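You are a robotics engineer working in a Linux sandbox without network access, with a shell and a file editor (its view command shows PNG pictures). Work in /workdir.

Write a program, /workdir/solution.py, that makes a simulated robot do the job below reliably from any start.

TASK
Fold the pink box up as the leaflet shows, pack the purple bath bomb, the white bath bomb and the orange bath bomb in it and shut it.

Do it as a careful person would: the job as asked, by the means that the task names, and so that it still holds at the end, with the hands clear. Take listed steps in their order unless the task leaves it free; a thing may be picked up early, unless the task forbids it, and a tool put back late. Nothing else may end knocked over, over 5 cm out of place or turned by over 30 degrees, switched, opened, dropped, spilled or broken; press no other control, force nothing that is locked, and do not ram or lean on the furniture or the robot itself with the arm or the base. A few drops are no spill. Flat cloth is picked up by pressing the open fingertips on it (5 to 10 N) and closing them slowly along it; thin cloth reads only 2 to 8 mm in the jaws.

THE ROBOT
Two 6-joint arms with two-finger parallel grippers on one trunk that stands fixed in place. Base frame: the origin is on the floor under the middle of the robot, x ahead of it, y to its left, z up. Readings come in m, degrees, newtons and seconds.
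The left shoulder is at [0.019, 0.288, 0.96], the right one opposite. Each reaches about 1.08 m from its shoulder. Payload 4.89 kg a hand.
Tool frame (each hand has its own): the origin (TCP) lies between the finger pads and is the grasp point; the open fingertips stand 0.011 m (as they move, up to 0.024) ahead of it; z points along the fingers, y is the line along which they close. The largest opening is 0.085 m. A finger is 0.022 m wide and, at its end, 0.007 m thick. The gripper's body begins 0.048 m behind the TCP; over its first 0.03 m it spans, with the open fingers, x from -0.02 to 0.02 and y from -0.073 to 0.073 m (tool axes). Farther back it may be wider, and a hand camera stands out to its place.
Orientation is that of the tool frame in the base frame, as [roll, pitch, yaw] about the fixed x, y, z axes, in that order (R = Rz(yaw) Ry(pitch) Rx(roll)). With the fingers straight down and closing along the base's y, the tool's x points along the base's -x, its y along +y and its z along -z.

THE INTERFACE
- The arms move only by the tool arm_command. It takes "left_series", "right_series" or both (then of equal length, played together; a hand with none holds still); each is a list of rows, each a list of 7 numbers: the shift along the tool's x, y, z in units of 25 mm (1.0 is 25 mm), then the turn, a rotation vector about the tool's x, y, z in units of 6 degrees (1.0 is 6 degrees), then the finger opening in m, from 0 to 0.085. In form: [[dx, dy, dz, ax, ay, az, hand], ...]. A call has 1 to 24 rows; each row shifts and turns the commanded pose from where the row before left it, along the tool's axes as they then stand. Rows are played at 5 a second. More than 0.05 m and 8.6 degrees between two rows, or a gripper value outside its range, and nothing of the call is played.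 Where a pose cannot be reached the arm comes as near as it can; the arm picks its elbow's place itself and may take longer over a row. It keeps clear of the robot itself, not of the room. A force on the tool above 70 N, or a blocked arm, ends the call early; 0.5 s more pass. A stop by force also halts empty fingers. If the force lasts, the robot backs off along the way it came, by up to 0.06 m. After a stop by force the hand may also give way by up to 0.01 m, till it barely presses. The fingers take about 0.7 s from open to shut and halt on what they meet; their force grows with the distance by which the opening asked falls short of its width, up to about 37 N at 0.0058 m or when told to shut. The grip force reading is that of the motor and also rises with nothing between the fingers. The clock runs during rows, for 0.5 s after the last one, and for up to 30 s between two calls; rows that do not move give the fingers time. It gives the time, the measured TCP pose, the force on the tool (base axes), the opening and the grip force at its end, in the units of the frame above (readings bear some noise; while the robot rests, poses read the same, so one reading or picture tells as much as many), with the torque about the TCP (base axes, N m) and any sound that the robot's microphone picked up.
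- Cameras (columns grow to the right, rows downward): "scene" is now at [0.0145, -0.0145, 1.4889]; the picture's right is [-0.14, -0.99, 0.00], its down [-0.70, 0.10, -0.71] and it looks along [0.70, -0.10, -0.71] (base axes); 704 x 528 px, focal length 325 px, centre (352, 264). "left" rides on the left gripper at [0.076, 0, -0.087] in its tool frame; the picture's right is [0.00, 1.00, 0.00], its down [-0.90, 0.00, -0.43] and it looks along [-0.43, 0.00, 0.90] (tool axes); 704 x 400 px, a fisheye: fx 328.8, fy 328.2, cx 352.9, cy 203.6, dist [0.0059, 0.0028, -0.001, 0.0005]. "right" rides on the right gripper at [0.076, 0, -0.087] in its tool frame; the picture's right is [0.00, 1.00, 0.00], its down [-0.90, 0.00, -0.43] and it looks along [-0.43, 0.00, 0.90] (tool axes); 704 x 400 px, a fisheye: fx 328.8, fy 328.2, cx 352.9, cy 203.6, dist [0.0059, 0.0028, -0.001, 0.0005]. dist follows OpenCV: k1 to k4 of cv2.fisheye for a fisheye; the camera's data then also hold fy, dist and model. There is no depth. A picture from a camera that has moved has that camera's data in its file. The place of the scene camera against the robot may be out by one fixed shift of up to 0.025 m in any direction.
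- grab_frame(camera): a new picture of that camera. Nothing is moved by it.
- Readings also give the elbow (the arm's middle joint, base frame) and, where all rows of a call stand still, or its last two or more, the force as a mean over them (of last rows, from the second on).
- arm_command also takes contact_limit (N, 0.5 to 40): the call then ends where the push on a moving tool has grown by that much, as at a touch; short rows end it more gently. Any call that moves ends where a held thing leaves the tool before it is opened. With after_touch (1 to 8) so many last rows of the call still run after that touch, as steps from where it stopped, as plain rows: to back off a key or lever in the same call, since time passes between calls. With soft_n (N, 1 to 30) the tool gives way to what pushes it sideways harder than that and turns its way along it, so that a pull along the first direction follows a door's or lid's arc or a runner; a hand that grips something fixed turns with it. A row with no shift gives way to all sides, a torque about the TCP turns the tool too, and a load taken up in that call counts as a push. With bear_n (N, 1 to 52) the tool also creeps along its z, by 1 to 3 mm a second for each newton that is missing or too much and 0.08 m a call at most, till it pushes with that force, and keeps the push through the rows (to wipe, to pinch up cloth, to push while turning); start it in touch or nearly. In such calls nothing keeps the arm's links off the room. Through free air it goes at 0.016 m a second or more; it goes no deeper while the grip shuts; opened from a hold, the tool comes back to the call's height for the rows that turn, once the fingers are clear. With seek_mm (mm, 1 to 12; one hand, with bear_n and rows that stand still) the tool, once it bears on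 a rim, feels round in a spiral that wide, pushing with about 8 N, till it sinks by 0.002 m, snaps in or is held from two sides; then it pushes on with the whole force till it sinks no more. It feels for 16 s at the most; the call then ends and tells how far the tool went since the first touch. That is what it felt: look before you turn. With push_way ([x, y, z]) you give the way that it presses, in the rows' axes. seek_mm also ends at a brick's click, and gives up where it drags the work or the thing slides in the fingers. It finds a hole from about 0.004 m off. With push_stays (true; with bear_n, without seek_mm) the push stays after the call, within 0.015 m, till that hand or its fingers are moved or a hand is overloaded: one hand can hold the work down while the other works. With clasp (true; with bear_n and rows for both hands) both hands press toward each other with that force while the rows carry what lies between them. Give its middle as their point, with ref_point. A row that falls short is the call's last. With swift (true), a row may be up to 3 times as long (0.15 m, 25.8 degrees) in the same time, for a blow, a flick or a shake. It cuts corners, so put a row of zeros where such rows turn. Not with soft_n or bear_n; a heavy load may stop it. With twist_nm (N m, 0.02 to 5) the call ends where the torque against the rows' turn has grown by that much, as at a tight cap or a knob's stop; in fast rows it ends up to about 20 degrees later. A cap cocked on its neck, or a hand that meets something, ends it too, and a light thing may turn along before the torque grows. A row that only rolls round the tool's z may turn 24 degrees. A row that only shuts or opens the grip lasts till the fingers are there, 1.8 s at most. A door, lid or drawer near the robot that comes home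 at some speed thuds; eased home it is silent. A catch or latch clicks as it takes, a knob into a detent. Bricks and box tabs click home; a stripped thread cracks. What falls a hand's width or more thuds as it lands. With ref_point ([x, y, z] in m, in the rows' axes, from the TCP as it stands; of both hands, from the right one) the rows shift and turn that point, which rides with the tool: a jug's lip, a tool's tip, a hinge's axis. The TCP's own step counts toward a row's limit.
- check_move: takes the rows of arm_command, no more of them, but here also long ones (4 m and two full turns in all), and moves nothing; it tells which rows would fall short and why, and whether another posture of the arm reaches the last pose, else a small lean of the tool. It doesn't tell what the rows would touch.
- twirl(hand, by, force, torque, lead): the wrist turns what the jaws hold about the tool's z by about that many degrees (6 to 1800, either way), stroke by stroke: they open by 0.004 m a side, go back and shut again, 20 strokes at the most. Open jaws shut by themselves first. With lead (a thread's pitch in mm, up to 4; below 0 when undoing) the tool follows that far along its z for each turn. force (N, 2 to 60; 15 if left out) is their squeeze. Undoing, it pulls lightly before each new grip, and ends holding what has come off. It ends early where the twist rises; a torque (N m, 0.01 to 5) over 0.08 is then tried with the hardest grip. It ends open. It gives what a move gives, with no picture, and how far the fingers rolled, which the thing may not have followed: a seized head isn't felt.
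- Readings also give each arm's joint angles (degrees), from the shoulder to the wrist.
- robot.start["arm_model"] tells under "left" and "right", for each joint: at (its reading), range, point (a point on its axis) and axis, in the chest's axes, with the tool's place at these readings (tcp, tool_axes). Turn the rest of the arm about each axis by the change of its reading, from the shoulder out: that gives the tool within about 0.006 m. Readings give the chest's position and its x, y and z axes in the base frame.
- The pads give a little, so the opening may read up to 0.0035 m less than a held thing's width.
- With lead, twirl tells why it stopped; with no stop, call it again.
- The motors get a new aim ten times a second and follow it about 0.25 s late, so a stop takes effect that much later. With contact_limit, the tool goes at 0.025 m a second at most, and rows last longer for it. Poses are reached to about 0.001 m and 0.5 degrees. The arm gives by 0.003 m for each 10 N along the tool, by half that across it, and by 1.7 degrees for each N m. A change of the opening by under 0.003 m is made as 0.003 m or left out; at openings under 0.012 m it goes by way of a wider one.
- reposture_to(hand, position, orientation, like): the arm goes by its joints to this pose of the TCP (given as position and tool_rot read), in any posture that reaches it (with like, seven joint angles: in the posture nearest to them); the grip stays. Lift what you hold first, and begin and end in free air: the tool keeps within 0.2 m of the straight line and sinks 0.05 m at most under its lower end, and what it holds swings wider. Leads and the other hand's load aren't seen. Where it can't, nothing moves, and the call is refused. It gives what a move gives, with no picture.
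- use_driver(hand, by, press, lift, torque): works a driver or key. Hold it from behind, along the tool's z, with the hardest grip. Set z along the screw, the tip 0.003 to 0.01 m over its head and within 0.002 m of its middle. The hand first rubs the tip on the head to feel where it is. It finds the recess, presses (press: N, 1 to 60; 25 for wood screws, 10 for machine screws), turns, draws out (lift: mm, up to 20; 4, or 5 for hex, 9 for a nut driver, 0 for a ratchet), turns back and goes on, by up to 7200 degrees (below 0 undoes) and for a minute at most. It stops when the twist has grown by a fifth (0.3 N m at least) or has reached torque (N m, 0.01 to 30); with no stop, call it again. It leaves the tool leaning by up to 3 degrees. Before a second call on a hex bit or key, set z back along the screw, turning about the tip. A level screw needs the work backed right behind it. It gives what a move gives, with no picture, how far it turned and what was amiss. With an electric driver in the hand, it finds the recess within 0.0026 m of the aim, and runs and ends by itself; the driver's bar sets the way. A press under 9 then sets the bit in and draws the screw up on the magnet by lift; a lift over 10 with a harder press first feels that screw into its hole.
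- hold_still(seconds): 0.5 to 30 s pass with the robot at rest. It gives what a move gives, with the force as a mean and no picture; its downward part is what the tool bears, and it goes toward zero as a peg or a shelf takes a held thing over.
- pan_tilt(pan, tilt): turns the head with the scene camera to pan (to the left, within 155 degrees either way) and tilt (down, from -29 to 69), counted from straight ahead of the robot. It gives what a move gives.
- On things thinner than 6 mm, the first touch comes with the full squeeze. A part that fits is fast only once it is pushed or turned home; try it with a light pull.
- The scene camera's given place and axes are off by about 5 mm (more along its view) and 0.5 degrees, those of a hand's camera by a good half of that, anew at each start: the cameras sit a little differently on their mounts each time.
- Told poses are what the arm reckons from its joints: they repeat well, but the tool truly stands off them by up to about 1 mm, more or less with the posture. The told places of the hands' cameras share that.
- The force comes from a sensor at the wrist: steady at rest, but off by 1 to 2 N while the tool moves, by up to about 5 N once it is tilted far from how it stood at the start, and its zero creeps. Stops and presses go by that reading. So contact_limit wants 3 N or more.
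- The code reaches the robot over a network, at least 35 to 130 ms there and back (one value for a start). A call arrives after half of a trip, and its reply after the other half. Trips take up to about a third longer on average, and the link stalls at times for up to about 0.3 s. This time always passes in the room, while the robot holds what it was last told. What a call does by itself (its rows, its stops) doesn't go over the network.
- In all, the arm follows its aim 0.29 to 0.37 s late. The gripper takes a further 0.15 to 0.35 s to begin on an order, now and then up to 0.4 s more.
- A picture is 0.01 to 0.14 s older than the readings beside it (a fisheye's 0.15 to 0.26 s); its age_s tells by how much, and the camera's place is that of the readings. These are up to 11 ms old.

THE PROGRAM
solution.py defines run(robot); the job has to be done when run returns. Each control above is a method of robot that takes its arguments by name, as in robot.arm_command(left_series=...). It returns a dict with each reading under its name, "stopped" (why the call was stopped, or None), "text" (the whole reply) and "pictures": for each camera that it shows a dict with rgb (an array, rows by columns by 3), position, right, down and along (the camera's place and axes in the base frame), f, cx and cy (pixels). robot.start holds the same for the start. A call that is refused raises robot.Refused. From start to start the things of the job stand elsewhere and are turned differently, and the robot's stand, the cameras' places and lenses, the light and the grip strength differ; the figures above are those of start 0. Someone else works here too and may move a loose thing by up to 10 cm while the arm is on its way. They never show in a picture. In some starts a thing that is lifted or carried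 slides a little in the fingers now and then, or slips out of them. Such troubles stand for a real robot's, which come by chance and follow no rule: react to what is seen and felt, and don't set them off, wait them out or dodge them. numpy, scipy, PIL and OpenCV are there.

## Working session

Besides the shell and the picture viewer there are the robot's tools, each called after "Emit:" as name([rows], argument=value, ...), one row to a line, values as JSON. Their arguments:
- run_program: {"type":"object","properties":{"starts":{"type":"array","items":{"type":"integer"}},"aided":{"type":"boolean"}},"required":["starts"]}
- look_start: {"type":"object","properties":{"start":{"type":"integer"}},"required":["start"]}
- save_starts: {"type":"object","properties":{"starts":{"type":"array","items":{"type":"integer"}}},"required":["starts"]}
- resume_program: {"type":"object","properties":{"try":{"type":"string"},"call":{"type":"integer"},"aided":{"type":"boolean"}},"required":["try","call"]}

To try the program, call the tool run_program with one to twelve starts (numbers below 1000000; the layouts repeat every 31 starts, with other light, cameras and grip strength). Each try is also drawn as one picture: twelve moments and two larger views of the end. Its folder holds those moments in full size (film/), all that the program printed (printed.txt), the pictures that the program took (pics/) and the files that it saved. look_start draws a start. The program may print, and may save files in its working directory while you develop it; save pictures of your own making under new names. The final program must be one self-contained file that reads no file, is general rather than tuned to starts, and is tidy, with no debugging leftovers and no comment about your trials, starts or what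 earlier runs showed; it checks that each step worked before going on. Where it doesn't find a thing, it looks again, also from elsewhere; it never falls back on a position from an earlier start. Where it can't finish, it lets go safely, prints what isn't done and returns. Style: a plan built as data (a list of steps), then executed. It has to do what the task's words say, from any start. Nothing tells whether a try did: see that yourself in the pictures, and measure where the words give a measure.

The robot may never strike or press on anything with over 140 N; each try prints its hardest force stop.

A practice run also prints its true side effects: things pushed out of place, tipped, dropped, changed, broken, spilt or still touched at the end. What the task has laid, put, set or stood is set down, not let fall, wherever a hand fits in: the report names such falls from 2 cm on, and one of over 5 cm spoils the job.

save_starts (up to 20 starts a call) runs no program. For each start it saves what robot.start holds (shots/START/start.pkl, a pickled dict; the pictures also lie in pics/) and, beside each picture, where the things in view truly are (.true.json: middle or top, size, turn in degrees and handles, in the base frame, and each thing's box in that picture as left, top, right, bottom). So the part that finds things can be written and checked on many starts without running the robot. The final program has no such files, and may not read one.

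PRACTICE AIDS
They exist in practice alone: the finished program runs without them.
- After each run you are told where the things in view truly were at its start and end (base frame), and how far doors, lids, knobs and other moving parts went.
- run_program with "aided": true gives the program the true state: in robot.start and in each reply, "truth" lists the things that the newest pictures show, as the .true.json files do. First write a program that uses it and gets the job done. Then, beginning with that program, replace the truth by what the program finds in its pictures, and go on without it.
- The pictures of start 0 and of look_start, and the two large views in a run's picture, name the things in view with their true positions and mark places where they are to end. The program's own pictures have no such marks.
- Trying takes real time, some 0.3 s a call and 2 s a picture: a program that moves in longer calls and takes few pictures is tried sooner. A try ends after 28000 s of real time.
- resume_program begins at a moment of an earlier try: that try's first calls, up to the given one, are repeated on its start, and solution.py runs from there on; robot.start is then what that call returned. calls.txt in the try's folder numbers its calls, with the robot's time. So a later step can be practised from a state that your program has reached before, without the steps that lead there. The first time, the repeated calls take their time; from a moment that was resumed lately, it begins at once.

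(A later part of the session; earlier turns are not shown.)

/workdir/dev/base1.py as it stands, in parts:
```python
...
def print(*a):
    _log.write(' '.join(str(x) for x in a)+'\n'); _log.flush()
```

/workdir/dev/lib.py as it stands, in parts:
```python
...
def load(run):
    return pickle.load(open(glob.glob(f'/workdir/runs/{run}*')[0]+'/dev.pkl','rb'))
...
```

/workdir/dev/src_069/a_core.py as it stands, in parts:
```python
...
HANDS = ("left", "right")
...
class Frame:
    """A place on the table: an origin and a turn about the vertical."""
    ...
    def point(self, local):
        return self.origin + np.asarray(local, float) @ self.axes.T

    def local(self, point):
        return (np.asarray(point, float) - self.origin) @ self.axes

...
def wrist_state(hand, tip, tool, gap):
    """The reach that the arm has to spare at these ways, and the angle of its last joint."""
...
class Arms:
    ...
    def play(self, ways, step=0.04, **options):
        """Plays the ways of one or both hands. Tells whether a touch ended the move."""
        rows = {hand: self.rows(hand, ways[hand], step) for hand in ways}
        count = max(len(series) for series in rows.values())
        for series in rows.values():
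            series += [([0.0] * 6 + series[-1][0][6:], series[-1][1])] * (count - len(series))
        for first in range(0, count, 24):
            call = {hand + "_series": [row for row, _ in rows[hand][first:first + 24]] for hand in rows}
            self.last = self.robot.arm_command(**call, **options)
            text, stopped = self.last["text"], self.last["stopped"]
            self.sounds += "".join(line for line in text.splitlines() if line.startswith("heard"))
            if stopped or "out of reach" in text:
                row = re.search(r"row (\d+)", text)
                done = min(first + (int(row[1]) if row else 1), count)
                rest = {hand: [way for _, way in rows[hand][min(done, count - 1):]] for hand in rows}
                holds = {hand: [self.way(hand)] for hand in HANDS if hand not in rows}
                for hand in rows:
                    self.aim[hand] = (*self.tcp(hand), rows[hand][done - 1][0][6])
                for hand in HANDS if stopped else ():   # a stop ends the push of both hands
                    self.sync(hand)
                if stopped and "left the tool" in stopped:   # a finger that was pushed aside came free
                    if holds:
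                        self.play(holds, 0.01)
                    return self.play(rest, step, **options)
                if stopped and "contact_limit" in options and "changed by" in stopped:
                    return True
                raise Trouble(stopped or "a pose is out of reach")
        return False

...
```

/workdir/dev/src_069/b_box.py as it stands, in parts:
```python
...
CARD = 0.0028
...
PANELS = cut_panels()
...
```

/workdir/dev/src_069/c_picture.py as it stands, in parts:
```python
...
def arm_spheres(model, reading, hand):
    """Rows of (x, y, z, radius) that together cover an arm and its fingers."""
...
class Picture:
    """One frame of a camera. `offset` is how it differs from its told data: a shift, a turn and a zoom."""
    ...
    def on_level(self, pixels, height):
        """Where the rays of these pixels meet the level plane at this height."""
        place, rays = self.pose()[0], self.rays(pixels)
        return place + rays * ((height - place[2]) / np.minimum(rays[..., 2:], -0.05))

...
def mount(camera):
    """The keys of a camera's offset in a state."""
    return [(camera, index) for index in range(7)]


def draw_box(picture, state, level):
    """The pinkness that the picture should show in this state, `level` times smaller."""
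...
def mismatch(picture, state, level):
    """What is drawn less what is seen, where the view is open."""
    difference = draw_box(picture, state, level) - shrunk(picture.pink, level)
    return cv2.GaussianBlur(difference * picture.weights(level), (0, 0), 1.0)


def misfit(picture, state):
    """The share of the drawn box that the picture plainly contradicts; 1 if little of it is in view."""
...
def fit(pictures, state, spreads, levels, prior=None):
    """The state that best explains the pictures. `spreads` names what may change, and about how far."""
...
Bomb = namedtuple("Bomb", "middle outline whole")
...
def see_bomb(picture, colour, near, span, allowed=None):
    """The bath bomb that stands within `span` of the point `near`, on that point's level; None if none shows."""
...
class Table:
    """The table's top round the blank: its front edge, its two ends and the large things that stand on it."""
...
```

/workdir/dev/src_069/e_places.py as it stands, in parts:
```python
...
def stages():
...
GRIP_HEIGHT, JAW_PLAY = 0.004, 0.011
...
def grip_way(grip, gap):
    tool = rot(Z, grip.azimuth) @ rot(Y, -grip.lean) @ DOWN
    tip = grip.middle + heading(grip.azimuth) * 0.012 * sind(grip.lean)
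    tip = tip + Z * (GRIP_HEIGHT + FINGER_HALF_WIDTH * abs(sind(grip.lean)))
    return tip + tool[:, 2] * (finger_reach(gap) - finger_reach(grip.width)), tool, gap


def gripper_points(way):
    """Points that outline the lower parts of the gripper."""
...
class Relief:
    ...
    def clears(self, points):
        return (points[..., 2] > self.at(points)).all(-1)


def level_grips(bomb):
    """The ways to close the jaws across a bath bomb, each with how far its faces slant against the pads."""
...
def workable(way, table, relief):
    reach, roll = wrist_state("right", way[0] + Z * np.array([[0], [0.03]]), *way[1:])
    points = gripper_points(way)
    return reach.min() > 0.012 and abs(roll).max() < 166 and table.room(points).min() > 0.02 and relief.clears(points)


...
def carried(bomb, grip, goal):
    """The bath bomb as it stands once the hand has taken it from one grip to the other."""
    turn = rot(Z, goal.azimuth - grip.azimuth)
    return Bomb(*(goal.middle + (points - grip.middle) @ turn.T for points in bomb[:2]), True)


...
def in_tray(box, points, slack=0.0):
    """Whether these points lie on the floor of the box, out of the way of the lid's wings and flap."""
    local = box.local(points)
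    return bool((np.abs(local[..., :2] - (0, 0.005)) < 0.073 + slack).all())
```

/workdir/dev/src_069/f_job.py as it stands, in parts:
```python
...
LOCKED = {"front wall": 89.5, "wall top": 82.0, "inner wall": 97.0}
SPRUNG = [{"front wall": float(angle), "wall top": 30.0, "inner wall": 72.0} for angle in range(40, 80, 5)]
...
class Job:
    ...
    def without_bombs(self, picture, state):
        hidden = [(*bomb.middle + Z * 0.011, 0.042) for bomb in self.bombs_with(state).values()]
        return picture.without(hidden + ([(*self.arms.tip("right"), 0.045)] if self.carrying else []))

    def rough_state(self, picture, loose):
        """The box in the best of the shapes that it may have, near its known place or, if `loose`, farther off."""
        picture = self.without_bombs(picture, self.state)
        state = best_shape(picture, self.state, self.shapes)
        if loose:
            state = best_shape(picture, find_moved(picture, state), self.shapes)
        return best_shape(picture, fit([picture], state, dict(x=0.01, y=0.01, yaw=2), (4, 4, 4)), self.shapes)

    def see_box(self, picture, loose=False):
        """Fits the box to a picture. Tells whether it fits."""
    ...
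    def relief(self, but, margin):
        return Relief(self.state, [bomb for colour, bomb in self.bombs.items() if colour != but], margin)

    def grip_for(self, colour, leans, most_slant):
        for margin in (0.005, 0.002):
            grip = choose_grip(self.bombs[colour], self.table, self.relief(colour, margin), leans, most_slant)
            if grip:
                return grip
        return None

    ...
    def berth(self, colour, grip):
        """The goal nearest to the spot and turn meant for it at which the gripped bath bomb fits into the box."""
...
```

```bash
cd /workdir && cat src/c_picture.py | sed -n 1,330p; cat runs/069_start31017/pics/310_right.json | head -60 | tr -d '\n ' 
```

```text
# ------------------------------------------------------------------------------------ pictures

def arm_spheres(model, reading, hand):
    """Rows of (x, y, z, radius) that together cover an arm and its fingers."""
    turn, shift, joints = np.eye(3), np.array(reading["chest position"], float), []
    for at, now, axis, point in zip(model["at"], reading[hand + "_joint angles"], model["axis"], model["point"]):
        joints.append(shift + turn @ point)
        step = rot(axis, now - at)
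        shift, turn = shift + turn @ (point - step @ point), turn @ step
    along = unit(shift + turn @ model["tcp"] - joints[6])
    links = [(joints[1], joints[3] + joints[1] - joints[0], 0.075), (joints[3], joints[4], 0.06),
             (joints[4], joints[5], 0.062), (joints[5], joints[6] - along * 0.1, 0.055),
             (joints[6] - along * 0.11, joints[6] + along * 0.02, 0.052)]
    tool = Rotation.from_euler("xyz", reading[hand + "_tool_rot"], degrees=True).as_matrix()
    gap = np.clip(reading[hand + "_finger_gap"], 0, OPEN)
    parts = [((0.04, 0, -0.1), (0.085, 0, -0.095), 0.025), ((0, -0.055, -0.06), (0, 0.055, -0.06), 0.022)]
    for side in (-1, 1):
        pad = np.array([0, side * (gap / 2 + 0.003), finger_reach(gap) - 0.002])
        knuckle = pad + (0, side * 0.012, -0.047)
        parts += [(pad, pad - Z * 0.04, 0.013), (knuckle, (0, side * 0.05, -0.06), 0.02)]
    links += [(*(reading[hand + "_position"] + np.array([a, b]) @ tool.T), radius) for a, b, radius in parts]
    return np.array([(*(a + share * (b - a)), radius) for a, b, radius in links for share in np.linspace(0, 1, 12)])


def disk(size):
    return cv2.getStructuringElement(cv2.MORPH_ELLIPSE, (size, size))


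def opened(mask, size):
    return cv2.morphologyEx(mask.astype(np.uint8), cv2.MORPH_OPEN, disk(size)) > 0


def grown(mask, size):
    return cv2.dilate(mask.astype(np.uint8), disk(size)) > 0


def largest(mask):
    labels, count = ndimage.label(mask)
    return labels == 1 + np.argmax(np.bincount(labels.ravel())[1:]) if count else mask


def shrunk(image, level):
    return cv2.resize(image.astype(np.float32), None, fx=1 / level, fy=1 / level, interpolation=cv2.INTER_AREA)


class Picture:
    """One frame of a camera. `offset` is how it differs from its told data: a shift, a turn and a zoom."""

    def __init__(self, camera, data, offset, spheres):
        self.camera, self.data, self.offset = camera, data, offset
        self.size = data["rgb"].shape[1::-1]
        self.middle = np.array([data["cx"], data["cy"]]) - 0.5
        self.focal = np.array([data["f"], data.get("fy", data["f"])])
        self.tilts = np.linspace(0, np.radians(110 if "dist" in data else 75), 800)
        self.radii = np.tan(self.tilts)
        if "dist" in data:
            self.radii = self.tilts * np.polyval([*data["dist"][::-1], 1], self.tilts ** 2)
        self.open_view = self.clear_of(spheres)
        self.read_colours()

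    def pose(self, offset=None):
        offset = self.offset if offset is None else offset
        axes = np.column_stack([self.data[key] for key in ("right", "down", "along")])
        return self.data["position"] + axes @ offset[:3], axes @ rot(offset[3:6], 1)

    def project(self, points, offset=None):
        offset = self.offset if offset is None else offset
        place, axes = self.pose(offset)
        seen = (points - place) @ axes
        aside = np.hypot(seen[..., 0], seen[..., 1]) + 1e-9
        radius = np.interp(np.arctan2(aside, seen[..., 2]), self.tilts, self.radii)
        return self.middle + self.focal * (1 + offset[6]) * seen[..., :2] * (radius / aside)[..., None]

    def rays(self, pixels):
        flat = (pixels - self.middle) / self.focal / (1 + self.offset[6])
        radius = np.linalg.norm(flat, axis=-1, keepdims=True) + 1e-9
        tilt = np.interp(radius, self.radii, self.tilts)
        return np.concatenate([flat / radius * np.sin(tilt), np.cos(tilt)], -1) @ self.pose()[1].T

    def on_level(self, pixels, height):
        """Where the rays of these pixels meet the level plane at this height."""
        place, rays = self.pose()[0], self.rays(pixels)
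        return place + rays * ((height - place[2]) / np.minimum(rays[..., 2:], -0.05))

    def sample(self, image, points):
        """The image's values where a grid of points shows in it; 0 outside it."""
        pixels = self.project(points).astype(np.float32)
        return cv2.remap(image.astype(np.float32), pixels[..., 0], pixels[..., 1], cv2.INTER_LINEAR)

    def clear_of(self, spheres):
        """The pixels that none of these spheres hides."""
        width, height = self.size
        rays = self.rays(np.mgrid[:height:4, :width:4][::-1].transpose(1, 2, 0) + 1.5)
        to_sphere = spheres[:, :3] - self.pose()[0]
        graze = np.sqrt(np.maximum((to_sphere ** 2).sum(1) - spheres[:, 3] ** 2, 0))
        hidden = (rays @ to_sphere.T > np.where(graze > 0.04, graze, np.inf)).any(-1)
        hidden |= rays @ self.pose()[1][:, 2] < cosd(61)   # the rim of a fisheye's picture
        return cv2.resize(hidden.astype(np.uint8), self.size, interpolation=cv2.INTER_NEAREST) == 0

    def without(self, spheres):
        """The same picture, less what these spheres hide."""
        rest = copy(self)
        if len(spheres):
            rest.open_view = self.open_view & self.clear_of(np.array(spheres))
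        return rest

    def read_colours(self):
        """Balances the picture on the grey of the table and tells how pink each pixel is, from 0 to 1."""
        rgb = cv2.GaussianBlur(self.data["rgb"].astype(np.float32), (0, 0), 0.6) + 3
        red, blue = (np.log(rgb[..., k] / rgb[..., 1]) for k in (0, 2))
        lit = (rgb.max(-1) > 45) & (rgb.max(-1) < 245) & self.open_view
        bins = np.arange(-0.8, 0.81, 0.02)
        counts = ndimage.gaussian_filter(np.histogram2d(red[lit], blue[lit], [bins, bins])[0], 1.5)
        hues = bins[:-1] + 0.01
        likely = np.exp(-(hues[:, None] ** 2 + hues ** 2) / 0.06)
        with_card = np.roll(counts, (-19, -2), (0, 1)) + 0.01 * counts.max()
        grey_red, grey_blue = hues[list(np.unravel_index(np.argmax(counts * with_card * likely), counts.shape))]
        table = lit & (np.hypot(red - grey_red, blue - grey_blue) < 0.07)
        card = largest(opened(lit & (np.hypot(red - grey_red - 0.38, blue - grey_blue) < 0.12), 5))
        beside = table & grown(card, 41)
        table = beside if beside.sum() > 1000 else table
        self.rgb = rgb / (np.median(rgb[table], 0) if table.any() else 120)
        self.red, self.blue = (np.log(self.rgb[..., k] / self.rgb[..., 1]) for k in (0, 2))
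        self.light = self.rgb.mean(-1)
        excess = self.rgb[..., 0] - self.rgb[..., 1:].max(-1)
        card = opened((self.red > 0.2) & (np.abs(self.blue / (self.red + 1e-6) - 0.15) < 0.65) & (excess > 0.07), 3)
        full = cv2.dilate(cv2.GaussianBlur(excess, (0, 0), 0.8) * card, disk(7))
        self.pink = np.clip((excess / np.maximum(full, 0.05) - 0.15) / 0.7, 0, 1) * (full > 0)
        black = opened((self.light < 0.36) & (excess < 0.07) & (self.blue < 0.3), 5)
        self.black = grown(black, 7)   # deep shadows, and what the spheres miss of the grippers

    def weights(self, level):
        """How far each pixel tells about the box, `level` times smaller."""
        return shrunk(self.open_view & ~self.black, level)


# ----------------------------------------------------------------------------- seeing the box

def rim(panel):
    """A panel's outline in short pieces, and which of these are cut across the flutes and so look grey."""
    corners = panel.outline.copy()
    corners[[0, -1]] -= panel.out[:2] * 0.001 * bool(panel.parent)
    pieces = [np.linspace(a, b, 1 + int(np.linalg.norm(b - a) / 0.012), endpoint=False)
              for a, b in zip(corners, np.roll(corners, -1, 0))]
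    points = np.vstack(pieces)
    middles = (points + np.roll(points, -1, 0)) / 2
    cut = np.abs(middles - points) @ (-1, 1) > 0
    for other in PANELS.values():
        if other.parent and (other is panel or PANELS[other.parent] is panel):
            ends = other.outline[[0, -1]]
            cut &= ~((middles > ends.min(0) - 0.0012) & (middles < ends.max(0) + 0.0012)).all(1)
    return np.column_stack([points, 0 * points[:, 0]]), cut


RIMS = {name: rim(panel) for name, panel in PANELS.items()}
SLOTS = np.array([[(sx * x, y, CARD) for x, y in ((0.027, -0.0775), (0.063, -0.0775), (0.063, -0.082), (0.027, -0.082))]
                  for sx in (-1, 1)])


def cut_edges(poses, eye):
    """The pieces of cut edge that can be seen from `eye`, as quadrangles."""
    quads, owners = [], []
    for name, (axes, origin) in poses.items():
        points, cut = RIMS[name]
        start, end = points[cut], np.roll(points, -1, 0)[cut]
        outward = np.cross(end - start, Z) * np.sign(np.cross(points, np.roll(points, -1, 0))[:, 2].sum())
        facing = (outward * ((eye - origin) @ axes - start)).sum(1) > 0
        quad = np.stack([start, end, end + Z * CARD, start + Z * CARD], 1)[facing] @ axes.T + origin
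        quads.append(quad[quad[:, :, 2].mean(1) > 0.006])
        owners += [name] * len(quads[-1])
    quads, owners = np.concatenate(quads), np.array(owners, str)
    shown = np.ones(len(quads), bool)
    for name, (axes, origin) in poses.items():
        start, end = (quads.mean(1) - origin) @ axes - Z * CARD / 2, (eye - origin) @ axes - Z * CARD / 2
        share = start[:, 2:] / (start[:, 2:] - end[2])
        through = (start + share * (end - start))[:, :2]
        outline = PANELS[name].outline
        inside = ((through > outline.min(0)) & (through < outline.max(0))).all(1)
        shown &= ~(inside & (share[:, 0] > 0) & (share[:, 0] < 1) & (owners != name))
    return quads[shown]


def frame_of(state):
    return Frame(*(state[key] for key in PLACE))


PLACE = ("x", "y", "z", "yaw")


def mount(camera):
    """The keys of a camera's offset in a state."""
    return [(camera, index) for index in range(7)]


def draw_box(picture, state, level):
    """The pinkness that the picture should show in this state, `level` times smaller."""
    box, poses = frame_of(state), panel_poses(state)
    offset = np.array([state[key] for key in mount(picture.camera)])
    eye = box.local(picture.pose(offset)[0])
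    size = np.array(picture.size) // level
    canvas = np.zeros(2 * size[::-1], np.uint8)

    def paint(polygons, value):
        pixels = (picture.project(box.point(polygons), offset) + 0.5) * 2 / level - 0.5
        cv2.fillPoly(canvas, np.round(pixels * 16).astype(np.int32), value, shift=4)

    for name, (axes, origin) in poses.items():
        face = Z * CARD * (((eye - origin) @ axes)[2] > CARD / 2)
        paint(((RIMS[name][0] + face) @ axes.T + origin)[None], 255)
    if level <= 2:
        edges = cut_edges(poses, eye)
        if state["front wall"] < 10 and state["near side"] < 10:
            edges = np.concatenate([edges, SLOTS])
        if len(edges):
            paint(edges, 0)
    return cv2.resize(canvas, tuple(size), interpolation=cv2.INTER_AREA).astype(np.float32) / 255


def mismatch(picture, state, level):
    """What is drawn less what is seen, where the view is open."""
    difference = draw_box(picture, state, level) - shrunk(picture.pink, level)
    return cv2.GaussianBlur(difference * picture.weights(level), (0, 0), 1.0)


def misfit(picture, state):
    """The share of the drawn box that the picture plainly contradicts; 1 if little of it is in view."""
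    drawn = (draw_box(picture, state, 2) > 0.5) & (picture.weights(2) > 0.5)
    patches, _ = ndimage.label(drawn | opened(shrunk(picture.pink, 2) > 0.5, 3))
    joined = np.isin(patches, patches[drawn])   # not the pink drawings of the leaflet
    wrong = opened(np.abs(mismatch(picture, state, 2)) > 0.55, 3) & grown(drawn, 15) & joined
    return wrong.sum() / drawn.sum() if drawn.sum() > 300 else 1.0


def probe(key, picture, state):
    """The change of this key of the state that moves the drawing by about a pixel."""
    angle = 1 / picture.focal[0]
    length = angle * np.linalg.norm(picture.pose()[0] - frame_of(state).origin)
    if key in PANELS or key == "yaw":
        return np.degrees(length / (0.05 if key in PANELS else 0.2))
    return length if key in PLACE or key[1] < 3 else np.degrees(angle) if key[1] < 6 else 2 * angle


def fit(pictures, state, spreads, levels, prior=None):
    """The state that best explains the pictures. `spreads` names what may change, and about how far."""
    state, keys, spread = dict(state), list(spreads), np.array(list(spreads.values()))
    prior = np.array([(prior or state)[key] for key in keys])
    for level in levels:
        normal = np.diag(spread ** -2.0)
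        pull = normal @ (prior - [state[key] for key in keys])
        for picture in pictures:
            error = mismatch(picture, state, level)
            slopes = np.zeros((len(keys) + 1, *error.shape), np.float32)
            for index, key in enumerate(keys):
                if isinstance(key, str) or key[0] == picture.camera:
                    step = 0.7 * level * probe(key, picture, state)
                    ahead, behind = (mismatch(picture, {**state, key: state[key] + s}, level) for s in (step, -step))
                    slopes[index] = (ahead - behind) / (2 * step)
            drawn = cv2.GaussianBlur(draw_box(picture, state, level), (0, 0), 1.0)
            slopes[-1] = np.hypot(*np.gradient(drawn)) * picture.weights(level)
            trust = 0.5 / (1 + cv2.blur(error ** 2, (5, 5)) / (0.03 * level)) ** 2
            used = np.abs(slopes).max(0) > 0
            rows = slopes[:, used].astype(float)
            both, push = rows * trust[used] @ rows.T, -rows * trust[used] @ error[used]
            thickness = both[:-1, -1] / (both[-1, -1] + 1.0)   # edges may look a little fat or thin
            normal += both[:-1, :-1] - np.outer(thickness, both[-1, :-1])
            pull += push[:-1] - thickness * push[-1]
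        for key, change in zip(keys, np.linalg.solve(normal, pull)):
            state[key] += change
    return state


def ranked(picture, states, level):
    """These states, from the one that explains the picture best."""
    return sorted(states, key=lambda state: (mismatch(picture, state, level) ** 2).sum())


def best_shape(picture, state, shapes):
    """The state with the one of these sets of panel angles that explains the picture best."""
    return ranked(picture, [{**state, **shape} for shape in shapes], 2)[0]


def find_moved(picture, state):
    """The state of a box that has been pushed some way from where this state has it."""
    shifts = np.linspace(-0.12, 0.12, 7)
    guesses = [{**state, "x": state["x"] + dx, "y": state["y"] + dy, "yaw": state["yaw"] + turn}
               for dx in shifts for dy in shifts for turn in (-20, 0, 20)]
    return ranked(picture, [fit([picture], guess, dict(x=0.1, y=0.1, yaw=15), (8,) * 6 + (4,) * 3)
                            for guess in ranked(picture, guesses, 8)[:3]], 4)[0]


def swing(name, most):
    """The shapes in which one panel stands anywhere up to this angle."""
    return [{name: float(angle)} for angle in range(0, most, 3)]


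def find_blank(picture, state):
    """The state of a flat blank that the picture shows whole, from the size and the axis of its pink patch."""
    patch = largest(~opened(~opened(picture.pink > 0.5, 3), 3))
    if patch.sum() < 1000:
        return None
    outline = max(cv2.findContours(patch.astype(np.uint8), cv2.RETR_EXTERNAL, cv2.CHAIN_APPROX_NONE)[0], key=len)
    eye = picture.pose()[0]
    seen = cv2.moments((picture.on_level(outline[:, 0].astype(float), eye[2] - 1) - eye)[:, :2].astype(np.float32))
    drop = np.sqrt(sum(cv2.contourArea(panel.outline.astype(np.float32)) for panel in PANELS.values()) / seen["m00"])
    middle = eye + drop * np.array([seen["m10"] / seen["m00"], seen["m01"] / seen["m00"], -1])
    axis = np.degrees(np.arctan2(2 * seen["mu11"], seen["mu20"] - seen["mu02"])) / 2
    found = []
    for toward_lid in (axis, axis + 180):
        guess = dict(zip(PLACE, (*middle - 0.066 * heading(toward_lid), wrap(toward_lid - 90))))
        found.append(fit([picture], {**state, **guess}, dict(x=0.1, y=0.1, z=0.1, yaw=20), (4, 4, 2, 2, 2, 1, 1)))
    best = min(found, key=lambda guess: misfit(picture, guess))
    return best if misfit(picture, best) < 0.04 else None


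# ---------------------------------------------------------------------- seeing the bath bombs

BOMB_HEIGHT, WHITE_RADIUS = 0.0215, 0.0245
Bomb = namedtuple("Bomb", "middle outline whole")


def level_grid(middle, span, cell):
    steps = np.arange(-span, span, cell)
    return middle + steps[:, None, None] * X + steps[None, :, None] * Y


def coloured(picture, colour):
    if colour == "purple":
        return (picture.blue > 0.17) & (picture.red > 0.04) & (picture.blue > picture.red) & (picture.light > 0.13)
    return (picture.blue < -0.25) & (picture.red > 0.2) & (picture.light > 0.13)
{"position":[0.628,-0.1308,0.9627],"right":[-0.456,0.89,-0.0018],"down":[0.8034,0.4125,0.4295],"along":[0.3831,0.1943,-0.9031],"f":328.8,"cx":352.9,"cy":203.6,"fy":328.2,"dist":[0.0059,0.0028,-0.001,0.0005],"model":"fisheye","age_s":0.221}
```

```bash
cd /workdir && sed -n 330,400p src/c_picture.py; cat > dev/rep17.py <<'E'
import pickle,json,glob,sys
exec(''.join(open(f).read() for f in sorted(glob.glob('/workdir/src/[a-y]_*.py'))))
np.set_printoptions(precision=4,suppress=True)
from PIL import Image
d=pickle.load(open('/workdir/runs/070_start31017/dev.pkl','rb'))['saves'][219]
job=Job.__new__(Job); job.state=d['state']; job.stages=stages(); job.shapes=[{}]; job.held=None; job.carrying=None; job.packed=[]; job.bombs={}
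t=d['table']; job.table=Table.__new__(Table); job.table.__dict__.update(t,frame=Frame(*t['frame']))
def pic(n):
    b='/workdir/runs/069_start31017/pics/'+n
    j=json.load(open(b+'.json')); j={k:np.array(v) if isinstance(v,list) and k!='dist' else v for k,v in j.items()}; j['rgb']=np.array(Image.open(b+'.png').convert('RGB'))
    cam=n.split('_')[1]
    return Picture(cam,j,np.array([job.state[k] for k in mount(cam)]),np.array([[0,0,5,0.01]]))
if __name__=='__main__':
    print(job.see_box(pic('321_right'),True), job.box.origin, job.box.yaw)
    p=pic('310_right'); 
    job.bombs['purple']=see_bomb(p,'purple',p.on_level(np.array([355.,130.]),job.state['z']),0.14,job.table.holds)
    print(job.bombs['purple'].middle)
    g=job.grip_for('purple',(0,),20); print(g)
    goal=job.berth('purple',g); print(job.box.local(goal.middle),goal.azimuth-job.box.yaw)
    box=job.box; bomb=job.bombs['purple']; rel=job.relief('purple',0.005)
    for az in (0,90,180,-90):
        print(az)
        for y in np.arange(-0.045,0.05,0.009):
            o=''
            for x in np.arange(-0.06,0.061,0.006):
                G=g._replace(middle=box.point((x,y,CARD)),azimuth=box.yaw+az)
                way=grip_way(G,g.width+.007); reach,roll=wrist_state('right',way[0]+Z*np.array([[0],[.03]]),*way[1:])
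                o+='t' if not in_tray(box,carried(bomb,g,G).outline) else 'r' if reach.min()<.012 else 'o' if abs(roll).max()>166 else 'c' if not rel.clears(gripper_points(way)) else '.'
            print(f'{y:+.3f}',o)
E
python3 dev/rep17.py
```

```text
    return (picture.blue < -0.25) & (picture.red > 0.2) & (picture.light > 0.13)


def whiteness(picture, grid, cell, known):
    """For each point of the grid, how much it looks like the middle of a pale, patterned disk that stands there."""
    def smooth(image, width):
        return cv2.GaussianBlur(image, (0, 0), width / cell)

    top = grid + Z * BOMB_HEIGHT
    upper, lower = (np.log(picture.sample(picture.rgb.min(-1), level) + 0.1) for level in (top, grid))
    pale = np.where(known, smooth((2 * upper + np.minimum(upper, lower)) / 3, 0.0015), np.nan)
    rises = []
    for angle in range(0, 360, 15):
        inner, outer = (np.roll(pale, -np.round(heading(angle)[:2] * radius / cell).astype(int), (0, 1))
                        for radius in (WHITE_RADIUS - 0.004, WHITE_RADIUS + 0.005))
        rises.append(np.nan_to_num(np.clip(inner - outer, -0.1, 0.25)))
    face = (int(0.03 / cell),) * 2
    grain = np.abs(smooth(upper, 0.0008) - smooth(upper, 0.0025)) > (0.006 if picture.camera == "scene" else 0.013)
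    tint = np.hypot(*(cv2.blur(picture.sample(hue, top), face) for hue in (picture.red - 0.04, picture.blue + 0.05)))
    return np.sort(rises, 0)[2:18].mean(0) * (tint < 0.14) * (cv2.blur(grain.astype(np.float32), face) > 0.45)


def see_bomb(picture, colour, near, span, allowed=None):
    """The bath bomb that stands within `span` of the point `near`, on that point's level; None if none shows."""
    cell = 0.001 if span < 0.2 else 0.002
    grid = level_grid(near, span, cell)
    top = grid + Z * BOMB_HEIGHT
    known = picture.sample(picture.open_view, top) > 0.99
    allowed = known if allowed is None else known & allowed(grid)
    if colour == "white":
        score = whiteness(picture, grid, cell, known) * allowed
        score *= score > np.where(np.linalg.norm(grid - near, axis=-1) < 0.015, 0.06, 0.135)
        if not score.any():
            return None
        peak = largest(score > 0.95 * score.max())
        patch = np.linalg.norm(grid - grid[peak].mean(0), axis=-1) < WHITE_RADIUS
    else:
        shows = coloured(picture, colour)
        patch = ndimage.binary_fill_holes(np.minimum(picture.sample(shows, top), picture.sample(shows, grid)) > 0.5)
        patch = largest(opened(patch & allowed, 3))
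        if patch.sum() * cell ** 2 < 0.0005:
            return None
    outline = max(cv2.findContours(patch.astype(np.uint8), cv2.RETR_EXTERNAL, cv2.CHAIN_APPROX_NONE)[0], key=len)
    whole = known[grown(patch, 5)].all() and not (patch[[0, -1]].any() or patch[:, [0, -1]].any())
    return Bomb(grid[patch].mean(0), grid[outline[:, 0, 1], outline[:, 0, 0]], whole)


# --------------------------------------------------------------------------- seeing the table

class Table:
    """The table's top round the blank: its front edge, its two ends and the large things that stand on it."""

    CELL = 0.004

    def __init__(self, picture, box):
        things = largest(picture.pink > 0.3) | coloured(picture, "purple") | coloured(picture, "orange")
        shown = picture.open_view & ~grown(opened(things, 3), 7)

        def slopes(frame, inward, along):
            """The slopes of the colours across and along a grid in this frame, and where they are known."""
            grid = frame.point(np.arange(*inward, self.CELL)[:, None, None] * X
                               + np.arange(*along, self.CELL)[None, :, None] * Y)
            known = ~grown(picture.sample(shown, grid) < 0.99, 5)
            return *np.gradient(np.log(picture.sample(picture.rgb, grid) + 0.05), axis=(0, 1)), known, grid

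        def front(angle):
            """How much of a straight edge there is at each step from the blank toward the robot."""
            across, _, known, _ = slopes(Frame(*box.origin, angle + 180), (0.02, 0.38), (-0.42, 0.42))
            steps = np.minimum(np.linalg.norm(across, axis=-1), 0.06) * known
            return steps.sum(1) / np.maximum(known.sum(1), 70)

False [0.6176 0.0655 0.739 ] -41.46831221190064
[ 0.6717 -0.1093  0.739 ]
Grip(middle=array([ 0.6799, -0.1082,  0.739 ]), azimuth=60, lean=0, width=np.float64(0.05027499074759315))
[ 0.045  -0.012   0.0028] 0.0
0
-0.045 ttttttttttttttttttttt
-0.036 ttttccccccccccccccttt
-0.027 ttttccccccccccccccttt
-0.018 ttttccccccccccccccttt
-0.009 tttt..............ttt
+0.000 tttt..............ttt
+0.009 tttt..............ttt
+0.018 tttt..............ttt
+0.027 ttttcccccc.cccccccttt
+0.036 ttttcccccc.cccccccttt
+0.045 ttttttttttttttttttttt
90
-0.045 ttttttttttttttttttttt
-0.036 ttttttttttttttttttttt
-0.027 tttttccc.....cccccttt
-0.018 tttttccc.....cccccttt
-0.009 tttttccc.....cccccttt
+0.000 tttttccc.....cccccttt
+0.009 tttttccc.....cccccttt
+0.018 tttttccc.....cccccttt
+0.027 tttttccc.....cccccttt
+0.036 tttttccc.....cccccttt
+0.045 tttttccc.....cccccttt
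180
-0.045 ttttttttttttttttttttt
-0.036 ttttttttttttttttttttt
-0.027 tttcccccccccccccctttt
-0.018 tttcccccccccccccctttt
-0.009 ttt..............tttt
+0.000 ttt..............tttt
+0.009 ttt..............tttt
+0.018 tttc.............tttt
+0.027 tttccccccc.cccccctttt
+0.036 tttccccccc.cccccctttt
+0.045 tttcccccccccccccctttt
-90
-0.045 ttttttttttttttttttttt
-0.036 tttccccc.....cccttttt
-0.027 tttccccc.....cccttttt
-0.018 tttccccc.....cccttttt
-0.009 tttccccc.....cccttttt
+0.000 tttccccc.....cccttttt
+0.009 tttccccc.....cccttttt
+0.018 tttccccc.....cccttttt
+0.027 tttccccc.....cccttttt
+0.036 tttccccc.....cccttttt
+0.045 ttttttttttttttttttttt
```

```bash
cd /workdir && sed -i "s|    print(job.see_box(pic('321_right'),True)|    p=pic('321_right'); c=p.on_level(np.array([335.,130.]),job.state['z']); job.state.update(x=c[0],y=c[1]); print(job.see_box(p,True)|" dev/rep17.py && python3 dev/rep17.py
```

```text
False [0.6204 0.0708 0.739 ] -41.46831221190064
[ 0.6717 -0.1093  0.739 ]
Grip(middle=array([ 0.6799, -0.1082,  0.739 ]), azimuth=60, lean=0, width=np.float64(0.05027499074759315))
[ 0.045  -0.012   0.0028] 0.0
0
-0.045 ttttttttttttttttttttt
-0.036 ttttccccccccccccccttt
-0.027 ttttccccccccccccccttt
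-0.018 ttttccccccccccccccttt
-0.009 tttt..............ttt
+0.000 tttt..............ttt
+0.009 tttt..............ttt
+0.018 tttt..............ttt
+0.027 ttttcccccc.cccccccttt
+0.036 ttttcccccc.cccccccttt
+0.045 ttttttttttttttttttttt
90
-0.045 ttttttttttttttttttttt
-0.036 ttttttttttttttttttttt
-0.027 tttttccc.....cccccttt
-0.018 tttttccc.....cccccttt
-0.009 tttttccc.....cccccttt
+0.000 tttttccc.....cccccttt
+0.009 tttttccc.....cccccttt
+0.018 tttttccc.....cccccttt
+0.027 tttttccc.....cccccttt
+0.036 tttttccc.....cccccttt
+0.045 tttttccc.....cccccttt
180
-0.045 ttttttttttttttttttttt
-0.036 ttttttttttttttttttttt
-0.027 tttcccccccccccccctttt
-0.018 tttcccccccccccccctttt
-0.009 ttt..............tttt
+0.000 ttt..............tttt
+0.009 ttt..............tttt
+0.018 tttc.............tttt
+0.027 tttccccccc.cccccctttt
+0.036 tttccccccc.cccccctttt
+0.045 tttcccccccccccccctttt
-90
-0.045 ttttttttttttttttttttt
-0.036 tttccccc.....cccttttt
-0.027 tttccccc.....cccttttt
-0.018 tttccccc.....cccttttt
-0.009 tttccccc.....cccttttt
+0.000 tttccccc.....cccttttt
+0.009 tttccccc.....cccttttt
+0.018 tttccccc.....cccttttt
+0.027 tttccccc.....cccttttt
+0.036 tttocccc.....cccttttt
+0.045 ttttttttttttttttttttt
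```

```bash
cd /workdir && cat > dev/rep17b.py <<'E'
__name__='x'; exec(open('/workdir/dev/rep17.py').read())
p=pic('321_right'); c=p.on_level(np.array([335.,130.]),job.state['z']); job.state.update(x=c[0],y=c[1])
job.bombs['purple']=see_bomb(p,'purple',p.on_level(np.array([375.,135.]),job.state['z']),0.14,job.table.holds)
for k in range(3):
    s=job.rough_state(p,True); q=job.without_bombs(p,s)
    s=fit([q],s,dict({n:10 for n in PANELS if abs(s[n])>5},x=.01,y=.01,yaw=2),(2,2,1,1)); job.state=s
    print(misfit(q,s),{k:round(float(v),3) for k,v in s.items() if isinstance(k,str)})
print('purple in box',job.box.local(job.bombs['purple'].middle))
inbox=job.bombs['purple']
p=pic('310_right')
job.bombs['purple']=bomb=see_bomb(p,'purple',p.on_level(np.array([355.,130.]),job.state['z']),0.14,job.table.holds)
print(job.box.local(bomb.middle))
print(job.grip_for('purple',(0,),20))
for g,sl in sorted(level_grips(bomb),key=lambda c:c[1]+700*c[0].width)[:8]:
  for f in (0,180):
    G=g._replace(azimuth=g.azimuth+f)
    try: goal=job.berth('purple',G); r=(job.box.local(goal.middle),goal.azimuth-job.box.yaw, job.box.local(carried(bomb,G,goal).middle))
    except Trouble: r=None
    print(G.azimuth,round(sl),round(g.width*1000),workable(grip_way(G,G.width+JAW_PLAY),job.table,job.relief('purple',.005)),r)
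E
python3 dev/rep17b.py; for n in 315_right 330_right; do cat runs/069_start31017/pics/$n.json; echo; done
```

```text
0.0 {'x': 0.617, 'y': 0.068, 'z': 0.739, 'yaw': -41.418, 'floor': 0.0, 'front wall': 89.856, 'wall top': 81.979, 'inner wall': 97.0, 'back wall': 0.0, 'lid': 0.0, 'flap': 99.655, 'near side': 88.716, 'near wing': 45.893, 'near back ear': 89.161, 'near front ear': 89.0, 'far side': 89.277, 'far wing': 90.246, 'far back ear': 86.971, 'far front ear': 89.0}
0.0 {'x': 0.617, 'y': 0.068, 'z': 0.739, 'yaw': -41.411, 'floor': 0.0, 'front wall': 89.614, 'wall top': 81.848, 'inner wall': 97.0, 'back wall': 0.0, 'lid': 0.0, 'flap': 99.839, 'near side': 88.67, 'near wing': 45.6, 'near back ear': 89.443, 'near front ear': 89.0, 'far side': 89.181, 'far wing': 90.253, 'far back ear': 87.378, 'far front ear': 89.0}
0.0 {'x': 0.617, 'y': 0.068, 'z': 0.739, 'yaw': -41.422, 'floor': 0.0, 'front wall': 89.552, 'wall top': 82.711, 'inner wall': 97.0, 'back wall': 0.0, 'lid': 0.0, 'flap': 99.806, 'near side': 88.67, 'near wing': 45.641, 'near back ear': 89.44, 'near front ear': 89.0, 'far side': 89.261, 'far wing': 90.216, 'far back ear': 87.319, 'far front ear': 89.0}
purple in box [ 0.0013  0.0381 -0.    ]
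[ 0.1588 -0.0969 -0.    ]
Grip(middle=array([ 0.6799, -0.1082,  0.739 ]), azimuth=60, lean=0, width=np.float64(0.05027499074759315))
60 6 50 True (array([ 0.045 , -0.012 ,  0.0028]), 0.0, array([ 0.04  , -0.0055,  0.0028]))
240 6 50 True (array([ 0.036 , -0.012 ,  0.0028]), 0.0, array([ 0.041 , -0.0185,  0.0028]))
10 11 53 True (array([ 0.045 , -0.012 ,  0.0028]), 0.0, array([ 0.04  , -0.0166,  0.0028]))
190 11 53 False (array([ 0.027 , -0.012 ,  0.0028]), 0.0, array([ 0.032 , -0.0074,  0.0028]))
0 12 54 True (array([ 0.042 , -0.012 ,  0.0028]), 0.0, array([ 0.042 , -0.0171,  0.0028]))
180 12 54 True (array([ 0.033 , -0.012 ,  0.0028]), 0.0, array([ 0.033 , -0.0069,  0.0028]))
-10 11 56 True (array([ 0.039 , -0.009 ,  0.0028]), 0.0, array([ 0.039 , -0.0131,  0.0028]))
170 11 56 True (array([ 0.033 , -0.009 ,  0.0028]), 0.0, array([ 0.033 , -0.0049,  0.0028]))
60 14 52 True (array([ 0.042 , -0.012 ,  0.0028]), 0.0, array([ 0.042 , -0.0061,  0.0028]))
240 14 52 True (array([ 0.042 , -0.012 ,  0.0028]), 0.0, array([ 0.042 , -0.0179,  0.0028]))
0 15 54 True (array([ 0.045 , -0.012 ,  0.0028]), 0.0, array([ 0.04  , -0.0171,  0.0028]))
180 15 54 True (array([ 0.027 , -0.009 ,  0.0028]), 0.0, array([ 0.032 , -0.0039,  0.0028]))
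70 17 52 True (array([ 0.045 , -0.012 ,  0.0028]), 0.0, array([ 0.04  , -0.0059,  0.0028]))
250 17 52 True (array([ 0.039 , -0.012 ,  0.0028]), 0.0, array([ 0.044 , -0.0181,  0.0028]))
50 19 51 True (array([ 0.042 , -0.012 ,  0.0028]), 0.0, array([ 0.042 , -0.0071,  0.0028]))
230 19 51 True (array([ 0.039 , -0.012 ,  0.0028]), 0.0, array([ 0.039 , -0.0169,  0.0028]))
{"position": [0.5849, 0.1406, 0.9227], "right": [0.6676, 0.7444, -0.0005], "down": [0.6723, -0.6026, 0.43], "along": [0.3199, -0.2875, -0.9028], "f": 328.8, "cx": 352.9, "cy": 203.6, "fy": 328.2, "dist": [0.0059, 0.0028, -0.001, 0.0005], "model": "fisheye", "age_s": 0.216}
{"position": [0.6005, 0.0501, 0.9177], "right": [-0.744, 0.6682, 0.0016], "down": [0.6022, 0.6695, 0.4349], "along": [0.2895, 0.3246, -0.9005], "f": 328.8, "cx": 352.9, "cy": 203.6, "fy": 328.2, "dist": [0.0059, 0.0028, -0.001, 0.0005], "model": "fisheye", "age_s": 0.237}
```

```bash
cd /workdir && python3 -c "
from PIL import Image
d='runs/069_start31017/pics/'
names=['162_right','184_right','202_right','219_right','238_right','242_right']
ims=[Image.open(d+n+'.png').convert('RGB') for n in names]
W,H=704,400
m=Image.new('RGB',(W*2,H*3))
for i,im in enumerate(ims): m.paste(im,((i%2)*W,(i//2)*H))
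m.save('v/m.png')
"; sed -n 128,206p runs/069_start31017/calls.txt | tr '\n' ';' | sed 's/arm_command//g'
```

```text
128 330.5 s ;129 331.7 s ;130 333.8 s ;131 333.9 s grab_frame;132 337.5 s ;133 339.6 s ;134 345.0 s ;135 349.5 s ;136 351.9 s ;137 356.6 s ;138 358.1 s ;139 359.1 s ;140 359.9 s ;141 361.2 s ;142 366.6 s ;143 367.5 s ;144 372.9 s ;145 374.6 s ;146 376.2 s ;147 377.2 s ;148 379.3 s ;149 382.9 s ;150 383.0 s grab_frame;151 385.5 s ;152 386.8 s ;153 392.2 s ;154 393.1 s ;155 395.3 s ;156 399.4 s ;157 404.9 s ;158 406.0 s ;159 409.4 s ;160 410.7 s ;161 414.7 s ;162 416.8 s ;163 418.1 s ;164 419.7 s ;165 423.4 s ;166 423.4 s grab_frame;167 426.0 s ;168 427.2 s ;169 432.8 s ;170 433.6 s ;171 435.9 s ;172 439.9 s ;173 446.0 s ;174 447.1 s ;175 450.2 s ;176 451.5 s ;177 455.7 s ;178 457.5 s ;179 458.8 s ;180 460.7 s ;181 464.4 s ;182 464.4 s grab_frame;183 467.0 s ;184 468.2 s ;185 473.7 s ;186 474.5 s ;187 476.8 s ;188 480.8 s ;189 483.3 s ;190 484.5 s ;191 488.8 s ;192 492.2 s ;193 493.5 s ;194 497.4 s ;195 499.4 s ;196 500.7 s ;197 502.4 s ;198 506.0 s ;199 506.1 s grab_frame;200 509.8 s ;201 512.7 s ;202 516.6 s ;203 516.6 s grab_frame;204 518.2 s ;205 520.1 s ;206 522.1 s ;
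```

View /workdir/v/m.png

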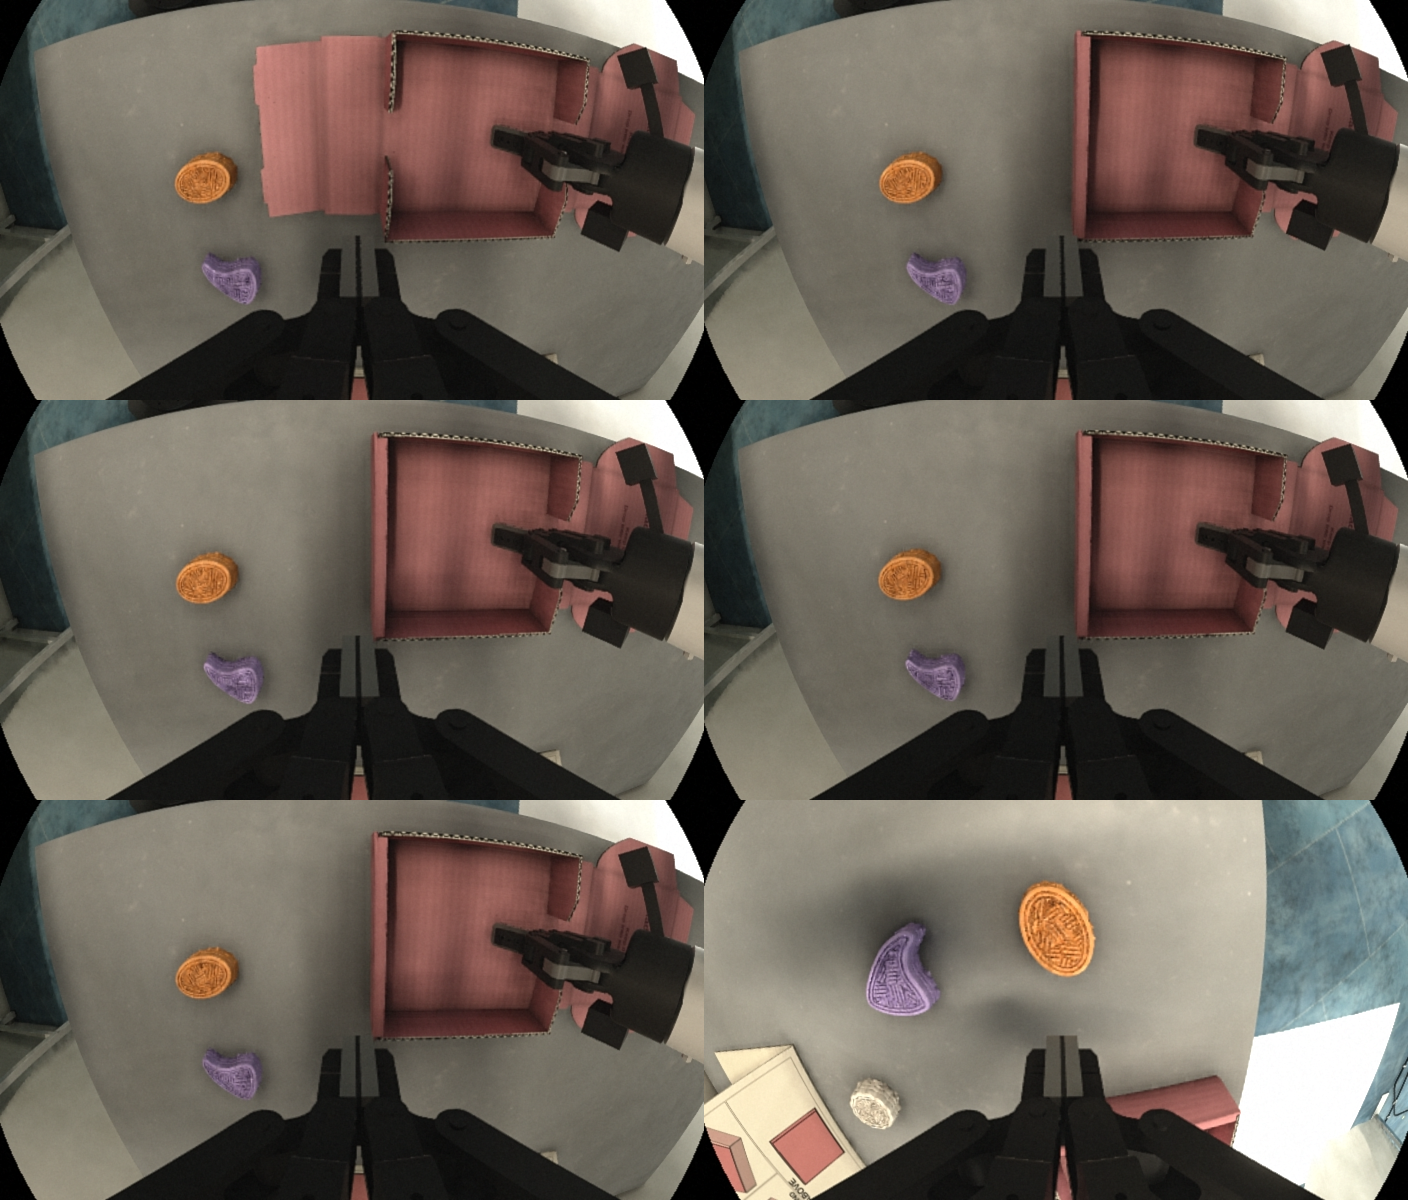

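```bash
cd /workdir && cat > dev/rep17c.py <<'E'
__name__='x'; exec(open('/workdir/dev/rep17.py').read())
D=pickle.load(open('/workdir/runs/070_start31017/dev.pkl','rb'))
rec=[p for p in D['pics'] if p['call']==145][0]
sph=np.vstack([arm_spheres(D['model'][h],rec['last'],h) for h in HANDS])
def pic(n):
    b='/workdir/runs/069_start31017/pics/'+n
    j=json.load(open(b+'.json')); j={k:np.array(v) if isinstance(v,list) and k!='dist' else v for k,v in j.items()}; j['rgb']=np.array(Image.open(b+'.png').convert('RGB'))
    return Picture('right',j,np.array([job.state[k] for k in mount('right')]),sph)
job.state=dict(rec['state']); job.bombs={c:Bomb(*b) for c,b in rec['bombs'].items()}
cur={'front wall':0,'wall top':0,'inner wall':21}
ims=[]
for n in ('184_right','202_right','219_right','238_right'):
    p=pic(n); job.state.update(LOCKED); job.shapes=[LOCKED,*SPRUNG,cur]
    q=job.without_bombs(p,job.state)
    print([round(float((mismatch(q,{**job.state,**s},2)**2).sum())) for s in job.shapes])
    st=fit([q],job.state,dict(x=.01,y=.01,yaw=2),(4,4,2,2))
    print([round(float((mismatch(q,{**st,**s},2)**2).sum())) for s in job.shapes], st['x']-job.state['x'], st['y']-job.state['y'])
    ok=job.see_box(p); print(n,ok,misfit(q,job.state),{k:round(float(v),3) for k,v in job.state.items() if isinstance(k,str) and abs(v)>0})
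    cur={k:job.state[k] for k in LOCKED}
    ims.append(np.dstack([p.pink,p.pink*(1-p.black)+0.5*~q.open_view,draw_box(p,job.state,1)]).clip(0,1)[:300,300:])
Image.fromarray((np.vstack([np.hstack(ims[:2]),np.hstack(ims[2:])])*255).astype(np.uint8)).resize((1212,900)).save('/workdir/v/m.png')
E
python3 dev/rep17c.py
```

```text
[408, 2047, 1873, 1641, 1380, 1100, 842, 579, 315, 4802]
[74, 2443, 2176, 1952, 1703, 1434, 1174, 906, 655, 5108] -0.003611547437166962 -0.005832366667204714
184_right True 0.0036383092562867845 {'x': 0.725, 'y': 0.178, 'z': 0.739, 'yaw': -43.869, 'front wall': 76.944, 'wall top': 30.63, 'inner wall': 70.51, 'near side': 88.499, 'near back ear': 87.508, 'near front ear': 89.011, 'far side': 89.224, 'far back ear': 87.54, 'far front ear': 89.0}
[338, 1989, 1831, 1605, 1356, 1072, 840, 564, 310, 216]
[77, 2351, 2087, 1885, 1645, 1380, 1126, 876, 616, 508] -0.003601489297247795 -0.004649371292369087
202_right True 0.0005463883728554257 {'x': 0.726, 'y': 0.178, 'z': 0.739, 'yaw': -43.441, 'front wall': 78.703, 'wall top': 31.18, 'inner wall': 71.051, 'near side': 88.033, 'near back ear': 87.462, 'near front ear': 89.045, 'far side': 89.435, 'far back ear': 87.572, 'far front ear': 89.0}
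[386, 1916, 1752, 1529, 1279, 1014, 772, 507, 252, 139]
[74, 2365, 2097, 1899, 1665, 1403, 1144, 902, 638, 429] -0.005033768634185698 -0.005140564316051283
219_right True 0.0 {'x': 0.725, 'y': 0.177, 'z': 0.739, 'yaw': -43.088, 'front wall': 80.762, 'wall top': 32.083, 'inner wall': 70.734, 'near side': 88.108, 'near back ear': 87.45, 'near front ear': 89.073, 'far side': 89.515, 'far back ear': 87.631, 'far front ear': 89.0}
[390, 1877, 1709, 1487, 1238, 956, 713, 461, 216, 163]
[68, 2324, 2058, 1861, 1622, 1364, 1120, 869, 613, 319] -0.004762697547380901 -0.005744396623018844
238_right True 0.0 {'x': 0.722, 'y': 0.173, 'z': 0.739, 'yaw': -42.64, 'front wall': 83.698, 'wall top': 31.342, 'inner wall': 70.678, 'near side': 87.897, 'near back ear': 87.465, 'near front ear': 89.066, 'far side': 89.821, 'far back ear': 87.712, 'far front ear': 89.0}
```

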